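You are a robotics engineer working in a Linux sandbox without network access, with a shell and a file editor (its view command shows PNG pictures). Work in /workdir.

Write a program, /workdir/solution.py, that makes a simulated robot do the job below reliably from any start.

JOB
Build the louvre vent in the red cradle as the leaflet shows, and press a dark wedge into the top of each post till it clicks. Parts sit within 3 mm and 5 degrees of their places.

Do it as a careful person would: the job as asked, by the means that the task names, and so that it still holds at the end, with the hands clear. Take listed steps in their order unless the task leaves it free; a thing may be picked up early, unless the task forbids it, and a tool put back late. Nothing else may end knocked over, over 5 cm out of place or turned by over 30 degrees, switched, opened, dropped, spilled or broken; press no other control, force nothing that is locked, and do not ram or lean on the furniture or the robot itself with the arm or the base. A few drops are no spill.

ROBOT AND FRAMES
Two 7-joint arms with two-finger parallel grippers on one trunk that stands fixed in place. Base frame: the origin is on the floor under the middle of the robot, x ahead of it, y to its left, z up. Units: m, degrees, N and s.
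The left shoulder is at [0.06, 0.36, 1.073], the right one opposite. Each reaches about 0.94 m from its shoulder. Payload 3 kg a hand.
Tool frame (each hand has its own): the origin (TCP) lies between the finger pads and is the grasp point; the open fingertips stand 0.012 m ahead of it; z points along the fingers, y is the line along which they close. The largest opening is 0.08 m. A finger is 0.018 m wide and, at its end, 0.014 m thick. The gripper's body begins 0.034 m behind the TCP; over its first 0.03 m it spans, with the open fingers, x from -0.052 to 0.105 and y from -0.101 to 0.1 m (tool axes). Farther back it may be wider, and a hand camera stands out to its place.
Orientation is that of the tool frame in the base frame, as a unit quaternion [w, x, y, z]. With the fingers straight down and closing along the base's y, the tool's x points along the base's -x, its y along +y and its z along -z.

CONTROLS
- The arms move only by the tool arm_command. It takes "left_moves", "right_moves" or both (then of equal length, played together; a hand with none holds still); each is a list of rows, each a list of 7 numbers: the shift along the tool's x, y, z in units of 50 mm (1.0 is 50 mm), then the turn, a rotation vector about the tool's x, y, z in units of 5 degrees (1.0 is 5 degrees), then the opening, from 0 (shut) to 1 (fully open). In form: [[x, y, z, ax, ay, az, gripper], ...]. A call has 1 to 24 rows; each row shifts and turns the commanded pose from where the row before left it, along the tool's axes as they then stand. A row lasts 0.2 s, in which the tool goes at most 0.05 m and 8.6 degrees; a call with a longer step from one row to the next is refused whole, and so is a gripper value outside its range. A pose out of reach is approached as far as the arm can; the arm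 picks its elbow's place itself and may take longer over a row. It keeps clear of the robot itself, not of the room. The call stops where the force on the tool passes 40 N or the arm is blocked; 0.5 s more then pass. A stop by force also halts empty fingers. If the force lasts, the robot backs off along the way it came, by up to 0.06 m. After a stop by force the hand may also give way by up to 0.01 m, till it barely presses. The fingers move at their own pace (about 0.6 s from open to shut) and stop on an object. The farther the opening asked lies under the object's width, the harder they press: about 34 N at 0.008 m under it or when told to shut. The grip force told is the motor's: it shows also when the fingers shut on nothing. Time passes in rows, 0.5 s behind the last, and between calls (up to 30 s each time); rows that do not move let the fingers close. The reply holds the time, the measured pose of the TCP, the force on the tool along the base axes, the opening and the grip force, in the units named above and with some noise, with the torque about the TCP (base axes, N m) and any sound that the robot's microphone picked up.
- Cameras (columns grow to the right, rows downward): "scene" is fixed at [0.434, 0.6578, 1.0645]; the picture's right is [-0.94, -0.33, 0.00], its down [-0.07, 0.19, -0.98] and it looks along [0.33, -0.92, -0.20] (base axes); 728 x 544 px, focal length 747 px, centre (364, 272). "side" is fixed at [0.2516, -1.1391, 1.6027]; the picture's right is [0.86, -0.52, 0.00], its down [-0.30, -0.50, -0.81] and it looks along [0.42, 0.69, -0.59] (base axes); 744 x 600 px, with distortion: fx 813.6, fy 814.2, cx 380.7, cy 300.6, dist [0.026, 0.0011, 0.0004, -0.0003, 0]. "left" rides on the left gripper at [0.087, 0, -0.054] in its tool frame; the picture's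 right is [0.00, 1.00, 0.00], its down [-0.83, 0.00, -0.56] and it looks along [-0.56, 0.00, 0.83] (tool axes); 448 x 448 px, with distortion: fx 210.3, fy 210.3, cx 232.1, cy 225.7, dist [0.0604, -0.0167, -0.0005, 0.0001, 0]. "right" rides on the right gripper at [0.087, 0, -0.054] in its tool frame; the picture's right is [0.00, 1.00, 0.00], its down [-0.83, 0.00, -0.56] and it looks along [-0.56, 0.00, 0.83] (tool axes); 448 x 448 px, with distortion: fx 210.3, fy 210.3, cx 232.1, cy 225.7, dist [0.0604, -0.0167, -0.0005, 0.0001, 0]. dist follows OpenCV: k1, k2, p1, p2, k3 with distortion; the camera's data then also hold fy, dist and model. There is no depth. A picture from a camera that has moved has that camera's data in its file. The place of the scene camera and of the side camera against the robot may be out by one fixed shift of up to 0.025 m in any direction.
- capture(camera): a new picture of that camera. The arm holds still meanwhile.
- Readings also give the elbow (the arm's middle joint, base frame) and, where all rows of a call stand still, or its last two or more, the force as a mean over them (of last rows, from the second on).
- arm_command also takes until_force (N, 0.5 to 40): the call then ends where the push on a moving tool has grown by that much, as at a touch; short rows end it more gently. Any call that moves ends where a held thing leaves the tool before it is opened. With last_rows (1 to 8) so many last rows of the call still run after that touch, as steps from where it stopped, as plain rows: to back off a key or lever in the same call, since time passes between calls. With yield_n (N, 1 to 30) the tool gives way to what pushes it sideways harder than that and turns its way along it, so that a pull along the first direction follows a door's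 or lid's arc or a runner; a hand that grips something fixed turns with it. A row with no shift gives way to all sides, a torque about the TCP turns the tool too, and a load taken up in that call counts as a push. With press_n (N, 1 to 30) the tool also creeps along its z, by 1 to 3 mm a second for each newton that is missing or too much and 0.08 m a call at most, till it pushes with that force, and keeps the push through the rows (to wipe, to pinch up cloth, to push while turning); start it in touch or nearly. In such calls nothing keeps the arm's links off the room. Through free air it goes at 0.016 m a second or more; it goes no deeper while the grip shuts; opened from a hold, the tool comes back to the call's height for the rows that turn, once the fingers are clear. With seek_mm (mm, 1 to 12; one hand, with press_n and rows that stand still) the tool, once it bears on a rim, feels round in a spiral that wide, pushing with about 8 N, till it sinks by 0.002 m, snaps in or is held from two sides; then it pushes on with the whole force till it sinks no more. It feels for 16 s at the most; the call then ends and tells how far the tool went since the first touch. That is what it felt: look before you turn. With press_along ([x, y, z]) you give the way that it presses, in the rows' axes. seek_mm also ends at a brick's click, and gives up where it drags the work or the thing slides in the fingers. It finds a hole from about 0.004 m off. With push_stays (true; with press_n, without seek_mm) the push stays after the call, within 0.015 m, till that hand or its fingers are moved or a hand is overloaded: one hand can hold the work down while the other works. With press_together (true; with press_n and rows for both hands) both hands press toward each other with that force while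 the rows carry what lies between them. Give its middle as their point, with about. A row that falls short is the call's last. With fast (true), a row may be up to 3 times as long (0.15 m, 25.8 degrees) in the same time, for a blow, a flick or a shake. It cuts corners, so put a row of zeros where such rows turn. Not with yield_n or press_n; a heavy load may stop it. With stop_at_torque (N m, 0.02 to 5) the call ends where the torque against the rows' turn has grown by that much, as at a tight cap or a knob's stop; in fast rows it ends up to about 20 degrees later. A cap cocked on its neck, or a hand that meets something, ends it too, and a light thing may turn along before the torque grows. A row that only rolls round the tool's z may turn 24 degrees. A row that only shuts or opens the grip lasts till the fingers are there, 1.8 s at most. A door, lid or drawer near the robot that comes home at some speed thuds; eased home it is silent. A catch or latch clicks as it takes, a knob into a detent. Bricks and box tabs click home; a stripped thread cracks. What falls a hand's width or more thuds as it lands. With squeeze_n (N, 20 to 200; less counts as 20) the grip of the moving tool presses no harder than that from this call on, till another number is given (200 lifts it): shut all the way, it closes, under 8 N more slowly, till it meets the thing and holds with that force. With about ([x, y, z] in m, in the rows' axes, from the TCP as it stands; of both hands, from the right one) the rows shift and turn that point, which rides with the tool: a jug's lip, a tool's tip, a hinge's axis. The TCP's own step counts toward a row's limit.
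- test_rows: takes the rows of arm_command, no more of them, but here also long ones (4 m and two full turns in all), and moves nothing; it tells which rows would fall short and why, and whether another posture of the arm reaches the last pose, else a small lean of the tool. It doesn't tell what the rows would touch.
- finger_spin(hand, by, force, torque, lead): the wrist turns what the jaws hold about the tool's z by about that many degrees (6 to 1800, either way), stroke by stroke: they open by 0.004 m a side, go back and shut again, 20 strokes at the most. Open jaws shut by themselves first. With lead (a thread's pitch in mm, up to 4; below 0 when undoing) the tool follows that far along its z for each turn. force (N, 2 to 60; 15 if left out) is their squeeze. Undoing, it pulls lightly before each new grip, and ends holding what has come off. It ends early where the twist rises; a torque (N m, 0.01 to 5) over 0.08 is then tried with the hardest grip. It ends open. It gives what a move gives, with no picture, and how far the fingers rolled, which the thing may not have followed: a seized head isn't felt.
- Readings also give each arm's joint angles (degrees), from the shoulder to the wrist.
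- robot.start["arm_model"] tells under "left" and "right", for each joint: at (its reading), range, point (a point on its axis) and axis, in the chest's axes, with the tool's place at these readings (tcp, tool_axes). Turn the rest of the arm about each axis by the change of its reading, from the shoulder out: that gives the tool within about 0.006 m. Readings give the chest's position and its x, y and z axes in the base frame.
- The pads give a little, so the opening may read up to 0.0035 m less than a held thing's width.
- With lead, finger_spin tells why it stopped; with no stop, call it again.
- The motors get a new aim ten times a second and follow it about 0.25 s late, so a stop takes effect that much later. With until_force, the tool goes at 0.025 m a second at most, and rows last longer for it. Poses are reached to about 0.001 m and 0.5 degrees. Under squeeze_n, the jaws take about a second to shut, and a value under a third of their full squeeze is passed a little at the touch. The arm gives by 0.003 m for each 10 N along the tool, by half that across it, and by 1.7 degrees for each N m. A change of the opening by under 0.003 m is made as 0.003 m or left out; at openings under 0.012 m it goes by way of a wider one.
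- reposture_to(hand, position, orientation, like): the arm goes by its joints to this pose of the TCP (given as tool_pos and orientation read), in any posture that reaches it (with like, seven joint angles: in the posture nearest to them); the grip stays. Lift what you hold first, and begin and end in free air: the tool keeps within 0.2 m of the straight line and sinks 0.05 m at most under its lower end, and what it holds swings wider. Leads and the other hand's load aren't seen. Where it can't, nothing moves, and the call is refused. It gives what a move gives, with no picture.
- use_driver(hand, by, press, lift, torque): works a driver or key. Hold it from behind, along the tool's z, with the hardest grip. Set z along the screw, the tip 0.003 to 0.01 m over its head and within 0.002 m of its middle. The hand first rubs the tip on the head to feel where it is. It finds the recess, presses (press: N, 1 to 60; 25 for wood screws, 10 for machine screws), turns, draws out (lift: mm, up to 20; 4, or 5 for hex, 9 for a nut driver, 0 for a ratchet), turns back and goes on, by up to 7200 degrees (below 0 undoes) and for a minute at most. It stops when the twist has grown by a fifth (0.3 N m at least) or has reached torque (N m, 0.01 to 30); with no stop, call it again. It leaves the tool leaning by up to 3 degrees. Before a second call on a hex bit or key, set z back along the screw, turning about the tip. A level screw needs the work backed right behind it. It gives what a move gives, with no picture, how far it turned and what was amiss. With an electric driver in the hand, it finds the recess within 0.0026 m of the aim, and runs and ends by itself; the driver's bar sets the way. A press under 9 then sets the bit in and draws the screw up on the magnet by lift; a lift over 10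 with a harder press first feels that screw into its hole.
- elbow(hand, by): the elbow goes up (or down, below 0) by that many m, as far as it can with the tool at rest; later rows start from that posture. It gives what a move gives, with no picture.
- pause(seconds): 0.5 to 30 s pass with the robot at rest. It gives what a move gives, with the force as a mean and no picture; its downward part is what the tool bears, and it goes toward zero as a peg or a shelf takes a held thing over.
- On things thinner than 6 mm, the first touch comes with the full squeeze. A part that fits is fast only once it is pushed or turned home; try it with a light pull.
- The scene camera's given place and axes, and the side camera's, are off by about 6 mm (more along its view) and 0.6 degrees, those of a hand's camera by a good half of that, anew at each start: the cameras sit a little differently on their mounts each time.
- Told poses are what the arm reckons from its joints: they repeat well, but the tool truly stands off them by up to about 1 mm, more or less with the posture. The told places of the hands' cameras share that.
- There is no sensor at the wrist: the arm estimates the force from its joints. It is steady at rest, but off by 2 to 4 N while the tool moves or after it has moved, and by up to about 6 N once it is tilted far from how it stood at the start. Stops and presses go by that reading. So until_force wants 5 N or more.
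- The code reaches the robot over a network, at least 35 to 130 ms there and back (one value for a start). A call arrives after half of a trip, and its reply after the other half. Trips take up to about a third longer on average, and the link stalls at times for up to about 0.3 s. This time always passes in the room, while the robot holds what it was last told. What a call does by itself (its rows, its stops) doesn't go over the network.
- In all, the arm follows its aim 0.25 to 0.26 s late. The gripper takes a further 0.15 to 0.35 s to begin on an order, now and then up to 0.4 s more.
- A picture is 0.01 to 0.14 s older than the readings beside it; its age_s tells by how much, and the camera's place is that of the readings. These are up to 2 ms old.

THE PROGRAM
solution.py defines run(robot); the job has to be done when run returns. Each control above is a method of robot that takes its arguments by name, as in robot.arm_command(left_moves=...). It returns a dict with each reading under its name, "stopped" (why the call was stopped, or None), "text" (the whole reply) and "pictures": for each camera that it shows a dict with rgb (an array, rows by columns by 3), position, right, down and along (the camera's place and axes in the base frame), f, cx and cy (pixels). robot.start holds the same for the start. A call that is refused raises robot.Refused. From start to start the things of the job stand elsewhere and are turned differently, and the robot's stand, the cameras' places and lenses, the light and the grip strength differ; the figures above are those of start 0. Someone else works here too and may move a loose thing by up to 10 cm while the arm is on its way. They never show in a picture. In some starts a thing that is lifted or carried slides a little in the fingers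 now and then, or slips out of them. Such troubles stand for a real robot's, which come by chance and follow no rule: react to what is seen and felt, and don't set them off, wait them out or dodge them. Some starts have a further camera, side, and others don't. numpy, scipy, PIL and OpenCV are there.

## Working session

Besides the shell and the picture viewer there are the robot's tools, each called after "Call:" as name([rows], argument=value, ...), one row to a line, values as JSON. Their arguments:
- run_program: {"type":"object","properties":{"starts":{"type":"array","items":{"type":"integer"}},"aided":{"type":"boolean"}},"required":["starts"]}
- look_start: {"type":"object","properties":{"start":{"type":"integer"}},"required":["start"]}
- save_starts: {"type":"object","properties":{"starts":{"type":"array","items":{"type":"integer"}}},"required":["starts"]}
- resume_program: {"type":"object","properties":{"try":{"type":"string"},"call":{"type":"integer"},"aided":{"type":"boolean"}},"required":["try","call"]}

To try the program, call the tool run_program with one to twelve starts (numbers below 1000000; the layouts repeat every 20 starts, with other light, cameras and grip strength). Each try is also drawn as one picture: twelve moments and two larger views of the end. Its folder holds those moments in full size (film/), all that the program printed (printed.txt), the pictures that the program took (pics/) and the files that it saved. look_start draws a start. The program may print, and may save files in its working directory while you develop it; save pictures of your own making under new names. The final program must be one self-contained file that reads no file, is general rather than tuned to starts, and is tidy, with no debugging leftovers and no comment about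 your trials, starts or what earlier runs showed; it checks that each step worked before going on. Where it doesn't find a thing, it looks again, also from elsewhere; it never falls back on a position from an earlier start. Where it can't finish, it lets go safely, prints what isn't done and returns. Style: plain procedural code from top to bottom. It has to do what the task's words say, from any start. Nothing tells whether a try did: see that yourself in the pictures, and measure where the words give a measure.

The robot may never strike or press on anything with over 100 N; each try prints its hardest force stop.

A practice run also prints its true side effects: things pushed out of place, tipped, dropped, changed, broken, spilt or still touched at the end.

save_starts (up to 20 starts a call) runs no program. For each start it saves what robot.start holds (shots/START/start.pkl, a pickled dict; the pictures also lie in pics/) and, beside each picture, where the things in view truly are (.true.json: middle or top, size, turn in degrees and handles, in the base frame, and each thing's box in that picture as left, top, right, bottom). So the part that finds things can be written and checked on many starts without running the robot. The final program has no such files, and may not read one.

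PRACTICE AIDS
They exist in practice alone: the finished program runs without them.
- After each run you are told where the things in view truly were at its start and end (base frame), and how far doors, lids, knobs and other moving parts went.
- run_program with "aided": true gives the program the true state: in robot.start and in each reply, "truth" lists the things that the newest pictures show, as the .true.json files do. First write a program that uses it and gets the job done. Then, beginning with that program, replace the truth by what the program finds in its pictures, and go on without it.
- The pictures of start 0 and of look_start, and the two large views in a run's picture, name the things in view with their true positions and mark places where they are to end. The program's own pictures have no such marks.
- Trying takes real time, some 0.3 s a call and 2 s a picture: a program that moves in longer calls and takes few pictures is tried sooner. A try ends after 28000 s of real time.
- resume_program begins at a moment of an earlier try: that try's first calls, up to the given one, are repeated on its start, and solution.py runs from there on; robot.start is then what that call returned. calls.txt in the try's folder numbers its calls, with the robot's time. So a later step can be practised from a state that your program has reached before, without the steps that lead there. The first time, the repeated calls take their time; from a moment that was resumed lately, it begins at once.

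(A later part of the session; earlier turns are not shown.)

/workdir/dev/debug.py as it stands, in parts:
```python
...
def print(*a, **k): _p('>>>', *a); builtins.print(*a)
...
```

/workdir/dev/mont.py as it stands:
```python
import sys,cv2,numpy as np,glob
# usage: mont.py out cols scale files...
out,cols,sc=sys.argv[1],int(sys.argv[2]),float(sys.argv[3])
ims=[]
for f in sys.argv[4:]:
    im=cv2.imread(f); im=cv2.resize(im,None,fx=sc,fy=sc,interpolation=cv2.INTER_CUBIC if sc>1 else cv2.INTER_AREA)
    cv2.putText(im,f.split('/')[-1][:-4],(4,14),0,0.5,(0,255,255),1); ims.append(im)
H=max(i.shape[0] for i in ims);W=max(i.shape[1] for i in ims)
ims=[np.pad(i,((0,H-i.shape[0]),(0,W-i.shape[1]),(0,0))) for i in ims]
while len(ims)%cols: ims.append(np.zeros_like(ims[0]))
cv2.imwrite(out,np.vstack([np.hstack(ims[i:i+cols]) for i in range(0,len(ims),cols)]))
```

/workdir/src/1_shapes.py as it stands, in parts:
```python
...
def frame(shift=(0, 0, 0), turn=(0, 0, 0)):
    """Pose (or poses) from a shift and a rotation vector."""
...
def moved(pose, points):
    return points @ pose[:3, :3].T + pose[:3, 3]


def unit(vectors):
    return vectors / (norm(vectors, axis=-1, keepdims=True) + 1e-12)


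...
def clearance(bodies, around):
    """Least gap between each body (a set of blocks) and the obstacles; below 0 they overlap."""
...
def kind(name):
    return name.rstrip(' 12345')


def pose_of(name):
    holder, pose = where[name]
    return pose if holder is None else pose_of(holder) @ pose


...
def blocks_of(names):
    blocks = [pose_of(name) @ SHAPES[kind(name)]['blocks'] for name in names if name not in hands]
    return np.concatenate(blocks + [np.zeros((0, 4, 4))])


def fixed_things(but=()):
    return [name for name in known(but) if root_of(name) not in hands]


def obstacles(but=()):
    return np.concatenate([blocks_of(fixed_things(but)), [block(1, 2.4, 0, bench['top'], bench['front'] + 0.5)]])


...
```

```bash
cd /workdir; cat src/6_job*
```

```text
# ---------------------------------------------------------------- picking up and seating

# Where a wedge is tried: along the pads, where the camera judges its place least well, and across them.
PECKS = sorted(itertools.product((0, 0.0016, -0.0016, 0.0032, -0.0032), (0, 0.0013, -0.0013)),
               key=lambda place: abs(place[0]) + 1.6 * abs(place[1]))


def lifts_along(robot, hand, rail):
    """Draw the held part a little way out of a rail; whether the rail rises with it."""
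    move(robot, hand, [at(z=0.013) @ pose_of(hand)], pace=0.004)
    view = look(robot, hand)
    track(view, 'cradle')
    track_seated(view, rail)
    share, length, _ = edge_support(view, model_of([rail]), np.eye(4))
    return share < DOUBTFUL and length > 100


def pick(robot, name, hand, grip):
    """Take a part with this grip, unless it turns out to lie so differently that a new plan is due."""
    giver = where[name][0] if where[name][0] in hands else None
    height, expected = max(sky(), heights(blocks_of([name]))[1].max() + 0.02), pose_of(name)
    if not giver:
        park(robot, other_than(hand))
    hands[hand]['aperture'] = rate(hand, name, expected, [grip], surroundings(name))[1][0]
    travel(robot, hand, raised(hand, expected @ grip[0], height), height)
    for first in (True, False):
        observe(robot, hand, name, anywhere=first)
        distance, angle = miss(pose_of(name), expected)
        if distance > 0.02 or angle > 15:
            return
        goal = pose_of(name) @ grip[0]
        hover = raised(hand, goal, heights(blocks_of([name]))[1].max() + 0.015)
        if pose_of(hand)[2, 3] - hover[2, 3] < 0.035:
            break
        move(robot, hand, [at(z=0.03) @ hover, hover])
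    if clearance(goal @ bulk_of(hand)[None], surroundings(name))[0] < -0.001:
        setbacks.append((hand, goal))
        return
    up = unit((0, 0, 1) - goal[:3, 1] * goal[2, 1])  # along the pads, so that they pass a tilted part
    move(robot, hand, [frame(0.03 * up) @ goal])
    dip = 0.009 if grip[0][2, 2] > -0.6 and 'rail' not in name else 0
    if creep(robot, hand, [frame(0.022 * up) @ goal, frame(-dip * up) @ goal], 8) and dip:
        move(robot, hand, [at(z=0.0005) @ pose_of(hand)])
    high, opening = (pose_of(hand) - goal)[:3, 3] @ up, hands[hand]['aperture']
    if high < 0.005:
        set_fingers(robot, hand, 0)
    if abs(hands[hand]['opening'] - grip[1]) > 0.003:
        set_fingers(robot, hand, opening)
        move(robot, hand, [frame(0.04 * up) @ pose_of(hand)], pace=0.02)
        setbacks.append((hand, goal))
        if where[name][0] is None:
            lose(name)
        raise Trouble(f'the fingers did not get hold of the {kind(name)}')
    goal, place = frame(high * (dip > 0) * up) @ goal, where[name]
    where[name] = hand, inv(goal) @ pose_of(name)
    hands[hand]['width'] = grip[1]
    if giver:
        set_fingers(robot, giver, hands[giver]['width'] + 0.02)
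        move(robot, giver, retreat(pose_of(giver)))
    elif 'rail' in str(place[0]) and lifts_along(robot, hand, place[0]):
        creep(robot, hand, [at(z=-0.002) @ goal])
        if (pose_of(hand) - goal)[2, 3] > 0.004:
            feel(robot, hand)
        where[name] = place
        set_fingers(robot, hand, opening)
        setbacks.append((hand, goal))
        raise Trouble(f'the {kind(name)} binds in its seat')
    else:
        move(robot, hand, [at(z=0.013) @ goal, at(z=0.03) @ goal], pace=0.02)


def hold_out(robot, name):
    """Hold a part upright from the side, where the other hand can best take it."""
    hand, held = where[name]
    cost, tool = offering(hand, inv(held), obstacles())
    if np.isfinite(cost):
        park(robot, other_than(hand))
        if miss(pose_of(hand), tool)[1] > 20:  # by way of straight down, so that the wrist bends to the right side
            travel(robot, hand, raised(hand, at(*tool[:3, 3], swing_and_yaw(tool)[1]) @ DOWN, sky()))
        travel(robot, hand, tool)
        observe(robot, hand)


def set_down(robot, name):
    """Lay a held part on the bench where there is room; it has to be looked for afterwards."""
    (hand, held), tool = where[name], DOWN
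    if 'rail' in name:  # level along its length; if it is on edge, tilted so that it tips onto its underside
        lean = np.degrees(np.arctan(held[2, 0] / held[0, 0]))
        tool = DOWN @ frame(turn=(-36 * round(held[1, 2]), 0, 0)) @ frame(turn=(0, lean, 0))
    bulk, middle = bulk_of(hand), tool @ inv(pose_of(hand)) @ middle_of(name)
    tool = at(*-middle[:2, 3], -heights(tool @ bulk)[0].min()) @ tool
    spots = [seat_pose(('bench', i), name) for i in range(len(BENCH_SPOTS))] + origins
    tools = np.array([spot @ at(yaw=yaw) @ tool for spot in spots for yaw in (0, 180, 90, 270)])
    room = np.minimum(clearance(tools[:, None] @ bulk, blocks_of(fixed_things())), 0.04)
    goal = tools[np.argmax(room - 0.002 * strain(hand, tools))]
    park(robot, other_than(hand))
    travel(robot, hand, at(z=0.05) @ goal)
    creep(robot, hand, [at(z=-0.01) @ goal])
    lose(name)
    set_fingers(robot, hand, hands[hand]['width'] + 0.02)
    move(robot, hand, [pose_of(hand) @ at(z=-0.03), raised(hand, pose_of(hand) @ at(z=-0.04), sky())], pace=0.025)


def drag(robot, name, hand, first, last):
    """Press the fingertips on a loose part and draw it along."""
    park(robot, other_than(hand))
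    hands[hand]['aperture'] = 0
    travel(robot, hand, raised(hand, first, heights(blocks_of([name]))[1].max() + 0.015))
    creep(robot, hand, [at(z=-0.01) @ first], 6)
    shift, down = at(*(last - first)[:2, 3]), (-first[2, :3]).tolist()
    follow(robot, hand, [shift @ pose_of(hand)], pace=0.006, press_n=7, press_along=down)
    put(name, None, shift @ pose_of(name))
    lose(name)
    move(robot, hand, [at(z=0.03) @ pose_of(hand)], pace=0.015)


def viewpoint(hand, tool):
    """A pose near the tool's goal from which the hand's camera sees both ends of the cradle past a held rail."""
    eye, bulk, around, cradle = hands[hand]['eye'], bulk_of(hand), obstacles(), pose_of('cradle')
    screens = np.concatenate([bulk[:BEFORE_LENS], inv(pose_of(hand)) @ blocks_of(load_of(hand))])
    marks = SHAPES['cradle']['marks']
    ends = moved(cradle, np.concatenate([marks[marks[:, 0] > 0.12], marks[marks[:, 0] < -0.12]]))
    best = -np.inf, tool
    for yaw, x, y, z in itertools.product((0, 90, -90), (-0.04, 0, 0.04, 0.08), (0, -0.14, 0.14), (0, 0.05)):
        pose = cradle @ at(yaw=yaw) @ inv(cradle) @ tool
        pose = raised(hand, frame((pose @ (x, y, 0, 0))[:3] * (1, 1, 0)) @ pose, sky() + z)
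        local = moved(inv(pose @ eye), ends)
        seen = abs(local[:, :2]).max(1) < 0.92 * local[:, 2]
        seen &= ~hidden((pose @ eye)[:3, 3], ends, np.concatenate([pose @ screens, around]))
        shares = [end.mean() for end in np.array_split(seen, 2)]
        worth = min(shares) + sum(shares) / 4 - abs(y) - 2 * z - abs(x) - 0.05 * strain(hand, pose)
        if worth > best[0] and clearance(pose @ bulk[None], around)[0] > 0.012:
            best = worth, pose
    return best[1]


def feel(robot, hand):
    """Feel round for the hole with the part bearing on its rim."""
    down = (-pose_of(hand)[2, :3]).tolist()
    return note(robot.arm_command(**{hand + '_moves': [[0] * 7] * 5}, press_n=10, seek_mm=3, press_along=down))


def peck(robot, hand, goal, depth):
    """Try a wedge at place after place, since feeling round would turn it in the fingers; whether it went in."""
    across = goal[:3, 1]
    for forth, aside in PECKS:
        aim = frame(forth * np.cross(across, (0, 0, 1)) + aside * across) @ goal
        rise = max(0.001, depth + 0.008 - (pose_of(hand) - goal)[2, 3])
        creep(robot, hand, [at(z=rise) @ pose_of(hand), at(z=depth + 0.008) @ aim, at(z=0.004) @ aim], 6)
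        if (pose_of(hand) - goal)[2, 3] < 0.007:
            return True
    return False


def clicked_since(count):
    return any('snap' in sound or 'click' in sound for sound in sounds[count:])


def press_home(robot, hand, since):
    """Press straight down, harder each time, till there is a click."""
    floor = at(z=-0.02) @ pose_of(hand)
    for force in (20, 28, 36):
        if not clicked_since(since):
            follow(robot, hand, [floor], pace=0.002, until_force=force)


def insert(robot, name, seat, twin, final):
    """Set the held part into a seat and keep hold of it. False if so much has changed that a new plan is due."""
    (hand, held), holder, expected = where[name], seat[0], seat_pose(seat, name)
    depth = 0 if holder == 'bench' else SEATS[kind(holder), kind(name)][1]

    def tool(lift):
        return at(z=lift) @ seat_pose(seat, name) @ twin @ inv(where[name][1])

    def changed():
        distance, angle = miss(inv(where[name][1]), inv(held))
        return miss(seat_pose(seat, name), expected)[0] > 0.02 or distance > 0.006 or angle > 6

    park(robot, other_than(hand))
    travel(robot, hand, viewpoint(hand, tool(0)) if 'rail' in name else raised(hand, tool(0), sky()))
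    observe(robot, hand, holder, anywhere=True)
    if changed():
        return False
    if 'rail' in name:
        travel(robot, hand, tool(depth + 0.022))
    elif pose_of(hand)[2, 3] > tool(depth + 0.04)[2, 3]:
        move(robot, hand, [at(z=pose_of(hand)[2, 3] - tool(0)[2, 3] - 0.005) @ tool(0), tool(depth + 0.022)])
    for _ in range(3):
        observe(robot, hand, holder)
        if changed():
            return False
        if kind(name) == 'wedge' and depth:
            since, entered = len(sounds), peck(robot, hand, tool(0), depth)
            if entered and final:
                press_home(robot, hand, since)
            if entered and clicked_since(since):
                clicked.add(name)
            if name in clicked or entered and not final:
                return True
        else:
            creep(robot, hand, [tool(depth + 0.012), tool(-0.003)])
            if (pose_of(hand) - tool(0))[2, 3] > 0.004 and depth:
                feel(robot, hand)
            observe(robot, hand)
            high = (pose_of(name) - seat_pose(seat, name))[2, 3]
            if high < 0.004 and miss(pose_of(name), seat_pose(seat, name) @ twin)[0] < 0.008:
                return True
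        rise = np.clip((tool(depth + 0.022) - pose_of(hand))[2, 3], 0.02, 0.06)
        move(robot, hand, [at(z=rise) @ pose_of(hand)], pace=0.02)
    setbacks.append((hand, tool(0)))
    misfits.append(name)
    if misfits.count(name) % 2 == 0:
        set_down(robot, name)
    raise Trouble(f'the {kind(name)} does not go into its seat')


def release(robot, name, seat, twin, opening):
    hand = where[name][0]
    put(name, None if seat[0] == 'bench' else seat[0], seat_pose(seat, name) @ twin)
    set_fingers(robot, hand, opening)
    move(robot, hand, [at(z=0.035) @ pose_of(hand)], pace=0.025)
    observe(robot, hand, name)


def sits(name, seat):
    """Whether a part, as last seen, is well within its tolerance of the seat; a wedge's depth is told by its click."""
    if where[name][0] != seat[0]:
        return False
    middle = frame(SHAPES[kind(name)]['marks'].mean(0))
    distance, angle = min((miss(middle_of(name), seat_pose(seat, name) @ twin @ middle) for twin in SYMMETRY),
                          key=itemgetter(1))
    if kind(name) == 'wedge':
        return distance < 0.03 and name in clicked
    return distance < 0.0028 and angle < (1.5 if 'rail' in name else 4.5)


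def room_for(name, goal):
    """A racked post that keeps the hands from a loose part, and a spot on the bench where it would not."""
    for post in [other for other in family('rack') if kind(other) == 'post']:
        place = where[post]
        for spot in sorted(free_spots(post), key=lambda spot: -miss(seat_pose(spot, post), middle_of(name))[0]):
            put(post, None, seat_pose(spot, post))
            helps = np.isfinite(best_grip(name, goal)[0]) or where[name][0] is None and best_drag(name)
            where[post] = place
            if helps:
                return post, spot


def advance(robot, name, goal):
    """Do the next thing that brings a part nearer to its goal seat."""
    if where[name][0] in hands:
        hand, held = where[name]
        on_edge = 'rail' in name and abs(held[1, 2]) > 0.5
        by_the_faces = kind(name) == 'wedge' and abs(held[1, 0]) > 0.7 and held[2, 2] < -0.6
        if on_edge or by_the_faces:
            return set_down(robot, name)
        cost, seat, twin, opening = best_seat(name, goal)
        if np.isfinite(cost):
            if insert(robot, name, seat, twin, seat == goal):
                release(robot, name, seat, twin, opening)
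            return
        if held[2, 2] > -0.6:
            hold_out(robot, name)
    cost, hand, grip = best_grip(name, goal)
    if np.isinf(cost) and 'rail' in name and where[name][0] is None:  # it may only have been seen from afar
        track(view_from(robot, *overlook(middle_of(name)[:2, 3])), name, anywhere=True)
        cost, hand, grip = best_grip(name, goal)
    if np.isfinite(cost):
        return pick(robot, name, hand, grip)
    if where[name][0] in hands:
        set_down(robot, name)
    elif where[name][0] is None and (plan := best_drag(name)):
        return drag(robot, name, *plan)
    elif detour := goal[0] != 'bench' and room_for(name, goal):
        for _ in range(5):
            if where[detour[0]][0] is not None:
                advance(robot, *detour)
        return
    if where[name][0] is None:
        lose(name)
    raise Trouble(f'no arm can bring the {kind(name)} to its seat')


# ---------------------------------------------------------------- the job

STEPS = [('cradle', 'bottom rail'), ('bottom rail', 'slat'), ('bottom rail', 'post'),
         ('bottom rail', 'top rail'), ('top rail', 'wedge')]


def unfilled(holder, part):
    """The holder's seats for this kind of part that are not yet filled, and the parts that are left for them."""
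    seats = [(holder, i) for i in range(len(SEATS[holder, part][0]))]
    parts = [name for name in where if kind(name) == part]
    return ([seat for seat in seats if not any(sits(name, seat) for name in parts)],
            [name for name in parts if not any(sits(name, seat) for seat in seats)])


def next_task(goals, parts):
    """The part and the seat to work on: the seat that is hardest to reach, and a loose part before a racked one."""
    return max(min((best_grip(name, goal)[0] - 30 * (where[name][0] is None), name, goal) for name in parts)
               for goal in goals)[1:]


def fill(robot, holder, part):
    """Fill all the holder's seats for this kind of part, hop by hop, and see that each part sits."""
    task, troubles, shaken = None, 0, False
    for _ in range(80):
        try:
            if shaken:
                shaken = False
                back_off(robot)
            for name in load_of('left') + load_of('right'):
                if name != task[0]:
                    set_down(robot, name)
            for thing in sorted(lost, key=lambda thing: thing not in FIXTURES):
                find(robot, thing, near=(pose_of(thing), 0.4, 85 if thing in FIXTURES else 180))
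            goals, parts = unfilled(holder, part)
            if not goals:
                return
            if task is None or task[0] in clicked or task[1] not in goals:
                task = next_task(goals, parts)
            elif part == 'post' and where[task[0]][0] in hands:  # rather into the other mortise than a long way round
                name, chosen = task
                task = name, min([chosen, *goals], key=lambda goal: best_seat(name, goal)[0] + 25 * (goal != chosen))
            advance(robot, *task)
        except (Trouble, robot.Refused) as trouble:
            print(trouble)
            troubles, shaken = troubles + 1, True
            if not any(load_of(hand) for hand in hands):
                task = None
            if troubles > 10:
                break
    raise Trouble(f'the {part} does not come to sit')


def run(robot):
    start = robot.start
    for hand in ('left', 'right'):
        chest = np.array(start['chest position']) + np.array(start['arm_model'][hand]['point'][1]) @ start['chest axes']
        hands[hand] = {'shoulder': chest, 'aperture': 0.08, 'mount': np.eye(4), 'green': np.zeros(3),
                       'home': list(start[hand + '_joint angles'])}
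    note(start)
    steps = list(STEPS)
    try:
        survey(robot)
        while steps:
            fill(robot, *steps[0])
            del steps[0]
        print('The vent is built.')
    except (Trouble, robot.Refused) as trouble:
        print(f'Not done, because {trouble}:', ', '.join(f'{part} on {holder}' for holder, part in steps))
    for hand in sorted(hands, key=load_of, reverse=True):
        try:
            for name in load_of(hand):
                set_down(robot, name)
            park(robot, hand)
        except (Trouble, robot.Refused) as trouble:
            print(trouble)
```

```bash
cd /workdir; ls runs/061_start419 runs/061_start419/pics | head -40; cat dev/off.py; cat dev/debug.py | head -150
```

```text
runs/061_start419:
calls.txt
film
film.png
pics
printed.txt
solution.py

runs/061_start419/pics:
182_scene.json
182_scene.png
183_side.json
183_side.png
"""offline helpers"""
import pickle,sys,time,glob,json
for _f in sorted(glob.glob('/workdir/src/[1-9]_*.py')): exec(compile(open(_f).read(),_f,'exec'))
np.set_printoptions(precision=2,suppress=True,linewidth=200)
def setup(st):
    where.clear()
    for h in('left','right'):
        q=st[h+'_orientation'];T=frame(st[h+'_tool_pos']);T[:3,:3]=Rotation.from_quat(q[1:]+q[:1]).as_matrix()
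        where[h]=None,T;hands[h]=dict(opening=st[h+'_opening'],mount=np.eye(4),green=np.zeros(3),shoulder=np.array([.06,.36 if h=='left' else -.36,1.073]))
NAMES={'red vent cradle':'cradle','dark bottom rail':'bottom rail','light top rail':'top rail','pale slat':'slat','tenoned post':'post','dark wedge':'wedge','slat rack':'rack'}
def truth_of(s):
    T={}
    for k in(s%20,s%20+100):
        for f in glob.glob(f'/workdir/shots/{k}/pics/*.true.json'):
            for t in json.load(open(f))['things']: T[(t['name'],tuple(np.round(t['centre'],2)))]=t
    out=[]
    for t in T.values():
        if not any(t['name']==u['name'] and norm(np.subtract(t['centre'],u['centre']))<.015 for u in out): out.append(t)
    return out
def world_from(things,flip=0):
    lying=[]
    for t in things:
        k=NAMES.get(t['name']) or ('leaflet' if 'leaflet' in t['name'] else None)
        if k in('cradle','rack','bottom rail','top rail'): where[k]=None,at(*t['centre'][:2],t['centre'][2]-t['size'][2]/2,t['yaw'])
        if k=='leaflet': where[k]=None,at(*t['centre'][:2],.74,t['yaw'])@at(y=-.0965)
        if k=='post' and t['tilt']>20: lying.append(t)
    for k in('slat','post','wedge'):
        for i,seat in enumerate(SEATS['rack',k][0]):
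            P=pose_of('rack')@seat
            if k!='post' or any(t['name']=='tenoned post' and t['tilt']<20 and norm(P[:2,3]-t['centre'][:2])<.02 for t in things): where[f'{k} {i+1}']='rack',seat
    return lying
def overlay(v,names,sc=2):
    im=np.uint8(np.clip(np.maximum(v['light'],0)**(1/2.2),0,255))[...,::-1];im=cv2.resize(im,None,fx=sc,fy=sc,interpolation=cv2.INTER_CUBIC)
    names=[n for n in names if n not in hands]
    if names:
        marks,n,l=outline(v,model_of(names),np.eye(4));ok=v['distance'][(direction_of(n),*cells(v,pixels(v,marks)))]<1.2
        for p,o in zip(pixels(v,marks).T,ok): cv2.circle(im,tuple(np.round((p+.5)*sc-.5).astype(int)),0 if sc<3 else 1,(0,255,255) if o else (255,0,255),-1)
    return im
def replay(run,n):
    w,h,b,c,*l=pickle.load(open(f'{run}/state{n-1:03d}.pkl','rb'));lost.clear();lost.update(*l);clicked.clear();clicked.update(c);where.clear();where.update(w);hands.clear();hands.update(h);bench.update(b)
    pic,hand=pickle.load(open(f'{run}/pic{n:03d}.pkl','rb'));return develop(pic,hand)
def fmt(P): return '[%.4f %.4f %.4f|%s]' % (*P[:3, 3], ' '.join('%.1f' % a for a in turn_of(P)))


# ================= development only
import os, pickle, time, copy, traceback
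_log = open('log.txt', 'w') if os.path.basename(os.getcwd()) != 'workdir' else None
import builtins
def _p(*a): builtins.print(*a, file=_log, flush=True)
def print(*a, **k): _p('>>>', *a); builtins.print(*a)
_S = {'n': 0, 't': 0, 'call': 0}
def _fmt(P): return '[%.4f %.4f %.4f|%s]' % (*P[:3, 3], ' '.join('%.1f' % a for a in turn_of(P)))
def _wrap(name, after=None, before=None):
    f = globals()[name]
    def g(*a, **k):
        if before: before(*a, **k)
        r = f(*a, **k)
        if after: after(r, *a, **k)
        return r
    globals()[name] = g
def _overlay(v, sc=2):
    im = np.uint8(np.clip(np.maximum(v['light'],0)**(1/2.2), 0, 255))[..., ::-1]
    im = cv2.resize(im, None, fx=sc, fy=sc, interpolation=cv2.INTER_CUBIC)
    names = [n for n in where if n not in hands]
    if names:
        marks, n, l = outline(v, model_of(names), np.eye(4)); ok = v['distance'][(direction_of(n), *cells(v, pixels(v, marks)))] < 1.2
        for p, o in zip(pixels(v, marks).T, ok): cv2.circle(im, tuple(np.round((p + .5) * sc - .5).astype(int)), 1, (0, 255, 255) if o else (255, 0, 255), -1)
    return im
def _flush():
    if _S.get('view') is not None:
        cv2.imwrite('v%03d.jpg' % _S['vn'], _overlay(_S['view']), [cv2.IMWRITE_JPEG_QUALITY, 88]); _S['view'] = None
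class _Robot:
    def __init__(self, r): self.r = r; self.start = r.start; self.Refused = r.Refused
    def drop(self, k):
        hand, left = _S['drop']; rows = k.get(hand + '_moves')
        if rows is None or not load_of(hand): return None
        if 'until_force' in k or 'press_n' in k: _S['drop'] = None; return None
        if left >= len(rows): _S['drop'] = hand, left - len(rows); _S['rose'] = True; return None
        _S['drop'] = None; wide = min(1, (hands[hand]['width'] + .008) / .08)
        r = self.r.arm_command(**{hand + '_moves': rows[:left] + ([[*(_S['rng'].uniform(-1, 1, 6) * JOG).tolist(), 0]] if left or _S.get('rose') else []) + [[0] * 6 + [wide]] * 4 + [[*(pose_of(hand)[2, :3] * DROPRISE.get(kind(load_of(hand)[0]), 0.7)).tolist(), 0, 0, 0, wide]]})
        r = self.r.arm_command(**{hand + '_moves': [[0] * 7]}); _p('>>> TESTDROP', load_of(hand), r[hand + '_tool_pos'])
        return r
    def __getattr__(self, n):
        def call(**k):
            if n != 'test_rows': _flush()
            _S['call'] += 1
            pickle.dump((where, hands, bench, clicked, lost), open('state%03d.pkl' % (_S['call'] - 1), 'wb')) if n == 'capture' else None
            r = self.drop(k) if n == 'arm_command' and _S.get('drop') else None
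            if r is None: r = getattr(self.r, n)(**k)
            _S['t'] = r.get('t', _S['t']); _S['reply'] = r
            if r.get('heard'): _p('      HEARD', r['heard'])
            if n == 'capture':
                _S['pic'] = {a: b for a, b in r['pictures'][k['camera']].items()}
                if r.get('truth') is not None: pickle.dump(r['truth'], open('truth%03d.pkl' % _S['call'], 'wb'))
            return r
        return call
def _look(v, robot, hand):
    _S['view'] = v; _S['vn'] = _S['call']; _p('   look', _S['call'], hand, 't=%.0f' % _S['t'], 'faint %.0f' % v['faint'])
    pickle.dump((_S['pic'], hand), open('pic%03d.pkl' % _S['call'], 'wb'))
_wrap('look', _look)
def _bf0(view, name, *a): _S['before'] = pose_of(name)
def _bf(r, view, name, pivot, spreads):
    if _S.get('quiet'): return
    pivot = np.broadcast_to(pivot, (len(spreads), 4, 4))[0]
    D = inv(pivot) @ pose_of(name) @ inv(_S['before']) @ pivot; m = model_of(shown(name)); e, l, _ = edge_support(view, m, np.eye(4))
    _p('     fit %-11s %.2f (e%.2f c%.2f L%d) d %s mm %s deg' % (name, r, e, colour_support(view, m, np.eye(4)), l, np.round(D[:3, 3] * 1e3, 1), np.round(turn_of(D), 1)))
_wrap('best_fit', _bf, _bf0)
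_wrap('discover', lambda r, view, name, *a: (_S.update(quiet=0), _p('     discover', name, view['hand'], '%.2f' % r[0], _fmt(r[1]))), lambda *a: _S.update(quiet=1))
_wrap('locate', lambda r, view, name, *a: _p('     locate', name, '%.2f' % r[0], r[1][0]))
_wrap('find', None, lambda robot, name, *a, **k: _p('FIND', _S['call'], name))
def _weu0(view, name): _S['z0'] = pose_of(name)[:3, 2]; _S['shares'] = []
_wrap('edge_support', lambda r, *a: _S.get('shares', []).append(round(float(r[0]), 2)))
_wrap('which_end_up', lambda r, view, name: _S['shares'] and _p('     end_up', _S['shares'], round(end_for_end[name], 2), 'FLIP' if pose_of(name)[:3, 2] @ _S['z0'] < 0 else ''), _weu0)
def _follow(r, robot, hand, poses, **k):
    if r['stopped'] or 'until_force' in k or miss(pose_of(hand), poses[-1])[0] > .002:
        _p('    follow', _S['call'], hand, 'err', np.round((pose_of(hand) - poses[-1])[:3, 3] * 1e3, 1), np.round(turn_of(pose_of(hand) @ inv(poses[-1])), 1), 'F', hands[hand]['force'], 'o', hands[hand]['opening'], 'TOUCH' if 'as was asked' in str(r['stopped']) else (r['stopped'] or '')[:150])
_wrap('follow', _follow)
_wrap('travel', lambda r, robot, hand, goal, *a: _p('    travel', _S['call'], hand, np.round(goal[:3, 3], 3), 'q', _S['reply'][hand + '_joint angles'], 'est', np.round(posture(hand, pose_of(hand)), 3)))
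_wrap('pick', None, lambda robot, name, hand, grip: _p('PICK', _S['call'], 't=%.0f' % _S['t'], name, hand, 'w%.0f lean %.0f x%.0f' % (grip[1] * 1e3, np.degrees(np.arctan2(grip[0][2, 0], -grip[0][2, 2])), grip[0][0, 3] * 1e3), 'z%.0f' % (grip[0][2, 3] * 1e3), _fmt(pose_of(name))))
_wrap('confirm', lambda r, *a: _p('     confirm %.2f' % r, _fmt(pose_of(a[1]))))
_wrap('set_down', None, lambda robot, name: _p('SETDOWN', name))
_wrap('insert', None, lambda robot, name, seat, *a: _p('INSERT', _S['call'], 't=%.0f' % _S['t'], name, seat))
_wrap('feel', lambda r, robot, hand, *a: _p('    feel', np.round((pose_of(hand) - _S['f0'])[:3, 3] * 1e3, 1), 'F', hands[hand]['force'], (r['stopped'] or '').split(': ', 1)[-1][:60]), lambda robot, hand, *a: _S.update(f0=pose_of(hand)))
_wrap('set_fingers', lambda r, robot, hand, a: _p('    fingers', hand, a, '->', hands[hand]['opening'], r[hand + '_gripper_force'], hands[hand]['force']))
_wrap('calibrate', lambda r, v: _p('     calibrate', r, _fmt(hands[v['hand']]['mount']), hands[v['hand']]['green']))
_wrap('front_edge', lambda r, v: _p('     front %.3f' % r))
def _arm(r, robot, hand, a):
    if a == 0 and _S.get('picking') and not load_of(hand) and hands[hand]['opening'] > 0.003 and where[_S['picking']][0] not in hands and _S['picking'] not in lost and _S['drops'] < MAXDROPS and _S['rng'].random() < DROP.get(kind(_S['picking']), 0):
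        _S['drop'] = hand, int(_S['rng'].integers(*DROPROWS.get(kind(_S['picking']), (2, 4)))); _S['drops'] += 1; _S['rose'] = False
_wrap('set_fingers', _arm)
_wrap('pick', None, lambda robot, name, *a: _S.update(picking=name))
_wrap('drag', None, lambda robot, name, hand, a, b: _p('SLIDE', _S['call'], name, hand, _fmt(a), _fmt(b)))
_adv = advance
def advance(robot, name, goal):
    if name in FLIP:
        FLIP.remove(name); _p('>>> TESTFLIP', name)
        where[name] = None, pose_of(name) @ END_OVER_END[name]
        for _ in range(4):
            if where[name][0] is None: _adv(robot, name, goal)
        giver = where[name][0]
        for _ in range(4):
            if where[name][0] == giver: _adv(robot, name, goal)
        if where[name][0] in hands: set_down(robot, name)
        _p('>>> TESTFLIP done')
    else: _adv(robot, name, goal)
_wrap('lifts_along', lambda r, robot, hand, rail: _p('LIFTCHECK', r, np.round(edge_support(_S['view'], model_of([rail]), np.eye(4))[:2], 2)))
def _nudge(robot, hand, rail):
    if NUDGE: follow(robot, hand, [pose_of(hand) @ at(y=NUDGE.pop(0))]); _p('>>> TESTNUDGE', hands[hand]['force'])
_wrap('lifts_along', None, _nudge)
_fill = fill
def fill(robot, *a):
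    while FORCE:
        name, hand, width, lean = FORCE.pop(0)
        g = [g for g in GRIPS[kind(name)] if abs(g[1] - width) < 1e-4 and abs(np.degrees(np.arctan2(-(g[0][:3, :3].T @ (0, 0, 1))[0], -g[0][2, 2]))) - abs(lean) < 1]
        g = min(g, key=lambda g: miss(pose_of(name) @ g[0], pose_of(hand))[1])
        try: pick(robot, name, hand, g)
        except Trouble as t: print(t); back_off(robot)
        for n in load_of(hand):
            seat = ('bottom rail', 0); cost, seat, twin, opening = best_seat(n, seat); insert(robot, n, seat, twin, True) and release(robot, n, seat, twin, opening)
    _fill(robot, *a)
def _resume(robot):
    w, h, b, c, l = pickle.load(open(RESUME, 'rb')); where.update(w); hands.update(h); bench.update({'front': FRONT, **b}); origins.extend(at(x, y, bench['top'], a) for x, y, a in ORIGINS); clicked.update(c); lost.update(l); note(robot.start); [lose(n) for n in list(lost)]
if RESUME: survey = _resume
if STOP_AFTER: del STEPS[[p for h, p in STEPS].index(STOP_AFTER) + 1:]
_run = run
def run(robot):
    np.set_printoptions(suppress=True, linewidth=200); t = time.time()
    _S.update(drops=0, rng=np.random.default_rng(SEED + (0 if RESUME else int(robot.start['pictures']['left']['rgb'][::50, ::50].sum()))))
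    try: _run(_Robot(robot))
    except Exception: print(traceback.format_exc())
    _flush()
    for n in where: _p('  END', n, where[n][0], _fmt(middle_of(n)) if n not in hands else '')
    _p('robot time %.0f real %.0f cpu %.0f calls %d' % (_S['t'], time.time() - t, time.process_time(), _S['call']))
```

```bash
cd /workdir; sed -n 140,156p runs/060_start419/calls.txt | cut -c1-220; grep -n "SLIDE" runs/060_start419/log.txt | head -3; grep -n "SLIDE" runs/060_start410/log.txt | head -3; ls runs/060_start410 | grep state | head -80 | tr '\n' ' '
```

```text
140 299.0 s capture
141 302.0 s arm_command
142 320.0 s arm_command
143 320.1 s capture
144 322.2 s arm_command
145 323.2 s arm_command
146 323.3 s capture
147 327.8 s arm_command
148 333.4 s arm_command
149 334.4 s arm_command
150 336.5 s arm_command
151 337.9 s arm_command
152 339.1 s arm_command
153 344.6 s arm_command
154 345.6 s arm_command
155 345.7 s capture
156 352.4 s arm_command
278:SLIDE 145 slat 5 left [0.8311 0.0365 0.7605|177.3 -0.0 31.3] [0.8450 0.1959 0.7605|177.3 -0.0 31.3]
295:SLIDE 156 slat 5 left [0.8310 0.0362 0.7603|177.3 -0.0 31.3] [0.8449 0.1956 0.7603|177.3 -0.0 31.3]
312:SLIDE 166 slat 5 left [0.8323 0.0361 0.7589|177.3 -0.0 31.3] [0.8476 0.2104 0.7589|177.3 -0.0 31.3]
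348:SLIDE 193 slat 3 left [0.8410 0.0813 0.7594|177.3 -0.0 31.3] [0.8532 0.1503 0.7594|177.3 -0.0 31.3]
365:SLIDE 204 slat 3 left [0.8407 0.0815 0.7597|177.3 -0.0 31.3] [0.8547 0.2409 0.7597|177.3 -0.0 31.3]
389:SLIDE 217 slat 3 left [0.8393 0.0828 0.7592|177.3 -0.0 31.3] [0.8533 0.2422 0.7592|177.3 -0.0 31.3]
state001.pkl state003.pkl state006.pkl state009.pkl state012.pkl state014.pkl state017.pkl state019.pkl state025.pkl state027.pkl state029.pkl state032.pkl state034.pkl state040.pkl state042.pkl state044.pkl state047.pkl state050.pkl state056.pkl state058.pkl state060.pkl state063.pkl state066.pkl state072.pkl state074.pkl state076.pkl state079.pkl state082.pkl state088.pkl state090.pkl state093.pkl state096.pkl state099.pkl state109.pkl state111.pkl state113.pkl state120.pkl state122.pkl state124.pkl state127.pkl state130.pkl state141.pkl state143.pkl state145.pkl state147.pkl state160.pkl state162.pkl state164.pkl state166.pkl state174.pkl state176.pkl state185.pkl state187.pkl state189.pkl state192.pkl state201.pkl state203.pkl state210.pkl state212.pkl state214.pkl state216.pkl state223.pkl state225.pkl state233.pkl state235.pkl state243.pkl state245.pkl state252.pkl state254.pkl state261.pkl state263.pkl state271.pkl state273.pkl state280.pkl state282.pkl state290.pkl state292.pkl state299.pkl state301.pkl state308.pkl 
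```

```bash
cd /workdir; python3 dev/mont.py /tmp/m.png 2 1.0 runs/061_start419/pics/182_scene.png runs/061_start419/pics/183_side.png; sed -n 270,300p runs/060_start419/log.txt | cut -c1-260
```

```text
   look 142 right t=320 faint 17
     fit slat 2      0.59 (e0.61 c0.72 L247) d [ 0.2 -0.1  0.8] mm [ 0.   0.1 -0. ] deg
    fingers right 0.062 -> 0.0622 0.0 [1.1 0.2 0.9]
    follow 144 right err [-2.1  1.7 -3.8] [-0.   0.7  1. ] F [-0.2 -0.4 -0.9] o 0.0622 
   look 145 right t=323 faint 18
     fit cradle      0.88 (e0.88 c0.87 L3436) d [-0.7  0.1  0.2] mm [ 0.1 -0.   0.1] deg
     fit bottom rail 0.74 (e0.87 c0.45 L864) d [ 0.1 -0.1  0.2] mm [ 0.1 -0.1  0.1] deg
     fit slat 2      0.69 (e0.71 c0.91 L302) d [-0.  -0.   0.1] mm [ 0.3 -0.1  0. ] deg
SLIDE 145 slat 5 left [0.8311 0.0365 0.7605|177.3 -0.0 31.3] [0.8450 0.1959 0.7605|177.3 -0.0 31.3]
    travel 146 right [ 0.47 -0.45  1.08] q [-22.4, -22.8, 9.4, 140.7, 4.1, 62.0, -15.4] est [  0.396  61.891 -11.919]
    travel 148 left [0.831 0.037 0.776] q [18.9, 71.7, 8.6, 53.0, -24.5, 38.8, -142.9] est [   0.699   37.229 -147.249]
    follow 149 left err [ 6.1 -2.2 17.2] [-0.6 -0.7  0.2] F [-0.1 -2.1 -1.3] o 0.0 stopped in row 7 (left hand): the arm was blocked (forearm on something outside); the commanded pose is now the measured one
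    follow 150 left err [ -10.1 -151.     3.6] [-0.8 -0.9 -0. ] F [-0.9 -0.9 -1.5] o 0.0 stopped in row 5 (left hand): the arm was blocked (forearm on something outside); the commanded pose is now the measured one
    follow 151 left err [ 0.1  1.6 -2.4] [ 0.2  0.1 -0.1] F [-0.3 -1.  -2.6] o 0.0 
FIND 151 slat 5
    travel 153 left [0.74  0.221 0.957] q [23.9, 32.6, -15.0, 90.2, 9.5, 58.2, 6.2] est [ 0.612 57.638 11.702]
   look 154 left t=346 faint 27
     fit rack        0.83 (e0.84 c0.86 L2111) d [3.  1.1 1.1] mm [ 0.  -0.1 -0.1] deg
     discover slat 5 left 0.82 [0.8776 -0.0237 0.7420|38.2 -104.0 -103.7]
     locate slat 5 0.82 None
    travel 155 left [0.74  0.018 0.957] q [33.1, 47.1, -10.3, 64.9, 8.2, 69.0, 23.1] est [ 0.68  68.742 26.534]
   look 156 left t=352 faint 25
     fit rack        0.86 (e0.87 c0.83 L1964) d [-0.3 -0.   0.2] mm [-0.  -0.1 -0.1] deg
     fit slat 5      0.84 (e0.88 c0.90 L215) d [-0.4  1.3 -0. ] mm [0.1 0.  0.1] deg
     confirm 0.93 [0.8766 -0.0224 0.7431|38.2 -104.0 -103.7]
SLIDE 156 slat 5 left [0.8310 0.0362 0.7603|177.3 -0.0 31.3] [0.8449 0.1956 0.7603|177.3 -0.0 31.3]
    travel 158 left [0.831 0.036 0.775] q [17.8, 72.1, 10.8, 52.5, -26.9, 39.2, -142.0] est [   0.7     37.242 -147.459]
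    follow 159 left err [ 5.4 -3.1 18.1] [-0.6 -1.   0.1] F [-0.7 -1.1 -1.1] o 0.0 stopped in row 7 (left hand): the arm was blocked (forearm on something outside); the commanded pose is now the measured one
    follow 160 left err [  -9.8 -151.9    3.9] [-0.8 -1.  -0.3] F [-2.5  0.  -1.5] o 0.0 stopped in row 4 (left hand): the arm was blocked (forearm on something outside); the commanded pose is now the measured one
    follow 161 left err [-0.3  1.7 -3.4] [ 0.1  0.1 -0.1] F [-1.3 -2.  -2.3] o 0.0 
FIND 161 slat 5
```

View /tmp/m.png

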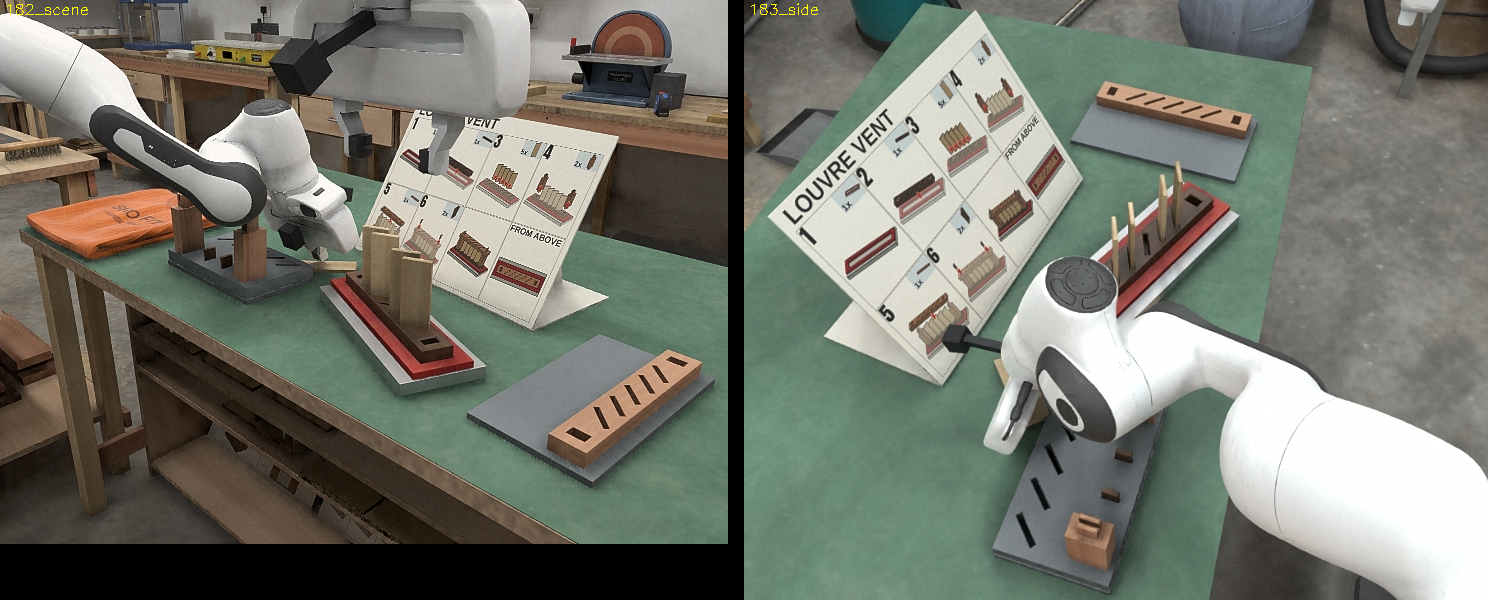

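```bash
cd /workdir; cat > dev/q23.py <<'E'
exec(open('/workdir/dev/off.py').read())
def fore(hand, tools):
    z = tools[..., :3, 2]
    line = tools[..., :3, 3] - 0.207 * z - hands[hand]['shoulder']
    forearm = line
    for _ in range(3):
        offset = unit(forearm - z * dot(forearm, z))
        stretch = norm(line - 0.088 * offset, axis=-1, keepdims=True)
        ahead = unit(line - 0.088 * offset)
        droop = np.arccos(np.clip((stretch ** 2 + 0.0476) / (0.7856 * stretch), -1, 1)) + 0.211
        forearm = ahead * np.cos(droop) - unit((0, 0, 1) - ahead * ahead[..., 2:]) * np.sin(droop)
    hinge = unit(np.cross(forearm, z))
    pose = frame(hands[hand]['shoulder'] + stretch * ahead)
    pose[..., :3, :3] = np.stack([np.cross(hinge, forearm), hinge, forearm], -1)
    return pose
def load(f):
    w,h,b,c,*l=pickle.load(open(f,'rb'));lost.clear();lost.update(*l);clicked.clear();clicked.update(c);where.clear();where.update(w);hands.clear();hands.update(h);bench.update(b)
np.set_printoptions(precision=3)
if __name__=='__main__':
  for f,T in(('runs/060_start419/state144.pkl',frame((0.8311+.006,0.0365-.002,0.7505+.0172),(177.3,0,31.3))),('runs/060_start410/state192.pkl',frame((0.841,0.0813,0.7594),(177.3,0,31.3)))):
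    load(f);F=fore('left',T);print(F)
    for n in where:
        if kind(n)=='post': print(n,pose_of(n)[:3,3],moved(inv(F),moved(pose_of(n),np.array([[x,y,.121] for x in(-.007,.007) for y in(-.011,.011)]))))
  st=pickle.load(open('shots/0/start.pkl','rb'))
  for h in('left','right'):
    m=st['arm_model'][h];print(h,np.array(m['point'])[3:],np.array(m['axis'])[3:],sep='\n')
E
python3 dev/q23.py; sed -n 348,356p runs/060_start410/log.txt | cut -c1-220; python3 dev/mont.py /tmp/m.png 2 1.0 start0/pics/000_scene.png start0/pics/000_side.png
```

```text
[[-0.395  0.5    0.771  0.696]
 [ 0.411  0.847 -0.338  0.081]
 [-0.822  0.183 -0.54   0.937]
 [ 0.     0.     0.     1.   ]]
post 1 [0.686 0.208 0.75 ] [[ 0.117  0.091 -0.027]
 [ 0.108  0.101 -0.009]
 [ 0.112  0.079 -0.022]
 [ 0.103  0.089 -0.005]]
post 2 [0.679 0.028 0.751] [[ 0.045 -0.065  0.029]
 [ 0.036 -0.054  0.046]
 [ 0.04  -0.077  0.033]
 [ 0.031 -0.066  0.051]]
[[-0.486  0.461  0.743  0.698]
 [ 0.407  0.871 -0.275  0.124]
 [-0.773  0.169 -0.611  0.928]
 [ 0.     0.     0.     1.   ]]
post 1 [0.648 0.343 0.748] [[ 0.252  0.253 -0.024]
 [ 0.265  0.246 -0.04 ]
 [ 0.263  0.255 -0.015]
 [ 0.276  0.248 -0.031]]
post 2 [0.679 0.084 0.751] [[ 0.044 -0.052  0.021]
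 [ 0.034 -0.041  0.037]
 [ 0.038 -0.064  0.025]
 [ 0.028 -0.053  0.041]]
left
[[0.108 0.344 0.323]
 [0.449 0.263 0.146]
 [0.449 0.263 0.146]
 [0.535 0.242 0.039]]
[[ 0.238  0.971  0.011]
 [-0.758  0.179  0.627]
 [ 0.23   0.973 -0.   ]
 [ 0.     0.     1.   ]]
right
[[ 0.068 -0.349  0.326]
 [ 0.405 -0.269  0.141]
 [ 0.405 -0.269  0.141]
 [ 0.49  -0.25   0.034]]
[[-0.244  0.969 -0.026]
 [ 0.744  0.17  -0.646]
 [-0.223  0.975  0.   ]
 [-0.001 -0.    -1.   ]]
SLIDE 193 slat 3 left [0.8410 0.0813 0.7594|177.3 -0.0 31.3] [0.8532 0.1503 0.7594|177.3 -0.0 31.3]
    travel 194 right [ 0.47 -0.45  1.08] q [-4.6, -22.8, -7.1, 140.9, -3.2, 61.9, -9.6] est [  0.396  61.905 -12.126]
    travel 196 left [0.841 0.081 0.775] q [12.2, 70.0, 13.7, 57.2, -30.6, 37.3, -143.1] est [   0.692   34.625 -150.728]
    follow 197 left err [ 0.2 -0.6 17.2] [0.2 0.1 0.2] F [-1.2  0.6 -1.1] o 0.0 stopped in row 4 (left hand): the arm was blocked; the commanded pose is now the measured one
    follow 198 left err [ -4.2 -59.9   5.6] [-0.9 -1.3 -0.3] F [ 0.5 -2.   1.4] o 0.0 stopped in row 5 (left hand): the arm was blocked (forearm on something outside); the commanded pose is now the measured one
    follow 199 left err [-1.2  1.9 -2.7] [0.2 0.3 0. ] F [-1.8  0.2 -0.4] o 0.0 
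FIND 199 slat 3
    travel 201 left [0.74  0.08  0.958] q [26.7, 40.3, -6.0, 76.1, 4.3, 63.7, 20.4] est [ 0.654 63.532 22.603]
   look 202 left t=416 faint 20
```

View /tmp/m.png

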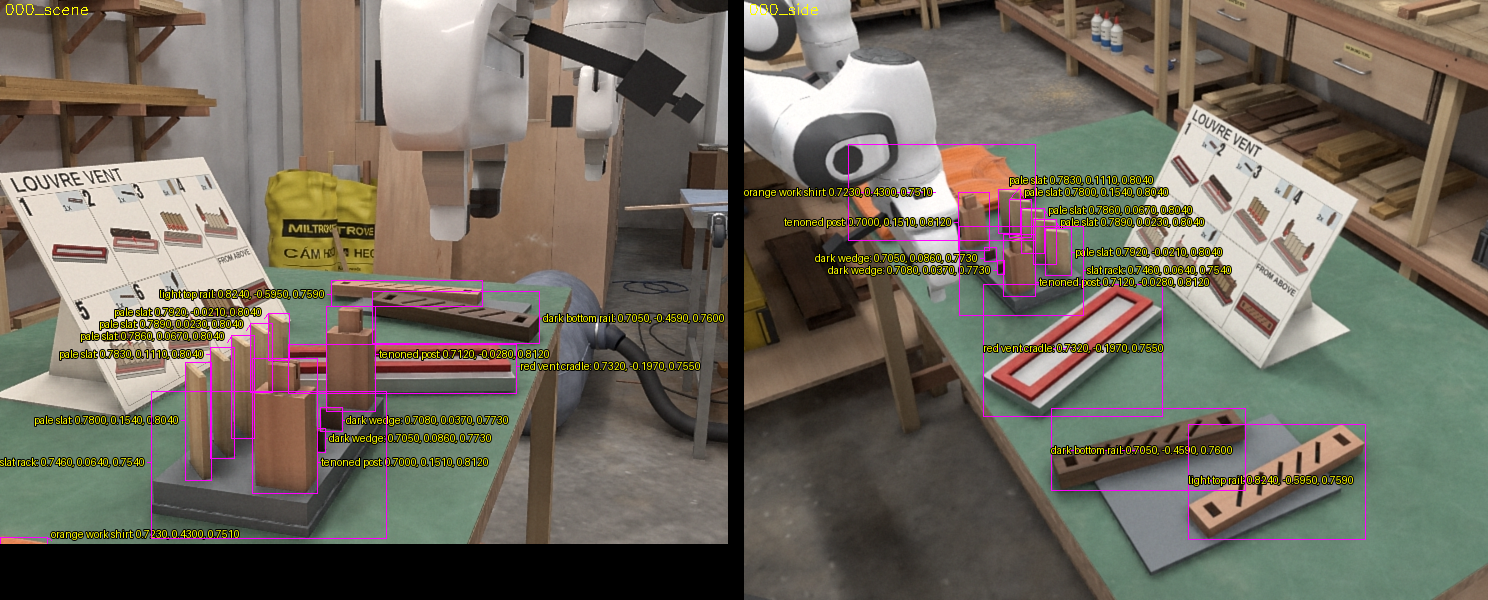

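```bash
cd /workdir; cat > dev/q24.py <<'E'
__name__='x';exec(open('/workdir/dev/q23.py').read())
import collections
def endblock(h,T):
    F=fore(h,T);hinge=F[:3,1];level=unit(np.cross(hinge,(0,0,1)));F[:3,:3]=np.stack([.055*level,.11*hinge,.055*np.cross(level,hinge)],-1);return F
out=[];n=0
for f in sorted(glob.glob('runs/0[45][0-9]_*/state*.pkl')+glob.glob('runs/060_*/state*.pkl')):
    try: load(f)
    except Exception: continue
    if 'cradle' not in where: continue
    for h in hands:
        T=pose_of(h)
        if T[2,3]>.95: continue
        n+=1;B=endblock(h,T)[None,None]
        g=clearance(B,obstacles())[0]
        if g<.03:
            who=min(fixed_things(),key=lambda k:clearance(B,blocks_of([k]))[0]);out.append((round(g,3),f,h,who))
print(n,len(out));[print(o) for o in sorted(out)[:25]]
E
python3 dev/q24.py
```

```text
3019 8
(np.float64(0.012), 'runs/060_start410/state746.pkl', 'left', 'post 2')
(np.float64(0.015), 'runs/057_start417/state303.pkl', 'right', 'top rail')
(np.float64(0.016), 'runs/057_start417/state252.pkl', 'right', 'top rail')
(np.float64(0.027), 'runs/057_start417/state236.pkl', 'right', 'top rail')
(np.float64(0.029), 'runs/046_start377/state263.pkl', 'right', 'top rail')
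(np.float64(0.029), 'runs/057_start403/state375.pkl', 'right', 'top rail')
(np.float64(0.029), 'runs/060_start419/state470.pkl', 'left', 'post 1')
(np.float64(0.03), 'runs/046_start363/state269.pkl', 'right', 'top rail')
```

```bash
cd /workdir; grep -H "blocked" runs/0[3-6]*/log.txt | sed -E 's/^runs\/([^/]*)\/log.txt: *([a-z>]*).*(the arm was blocked[^;]*).*/\1 \2 \3/' | sort | uniq -c
```

```text
      3 035_start336 follow the arm was blocked (forearm on something outside)
      1 035_start336 follow the arm was blocked (hand on something outside)
      6 060_start410 follow the arm was blocked
    105 060_start410 follow the arm was blocked (forearm on something outside)
      1 060_start419 follow the arm was blocked
     61 060_start419 follow the arm was blocked (forearm on something outside)
```

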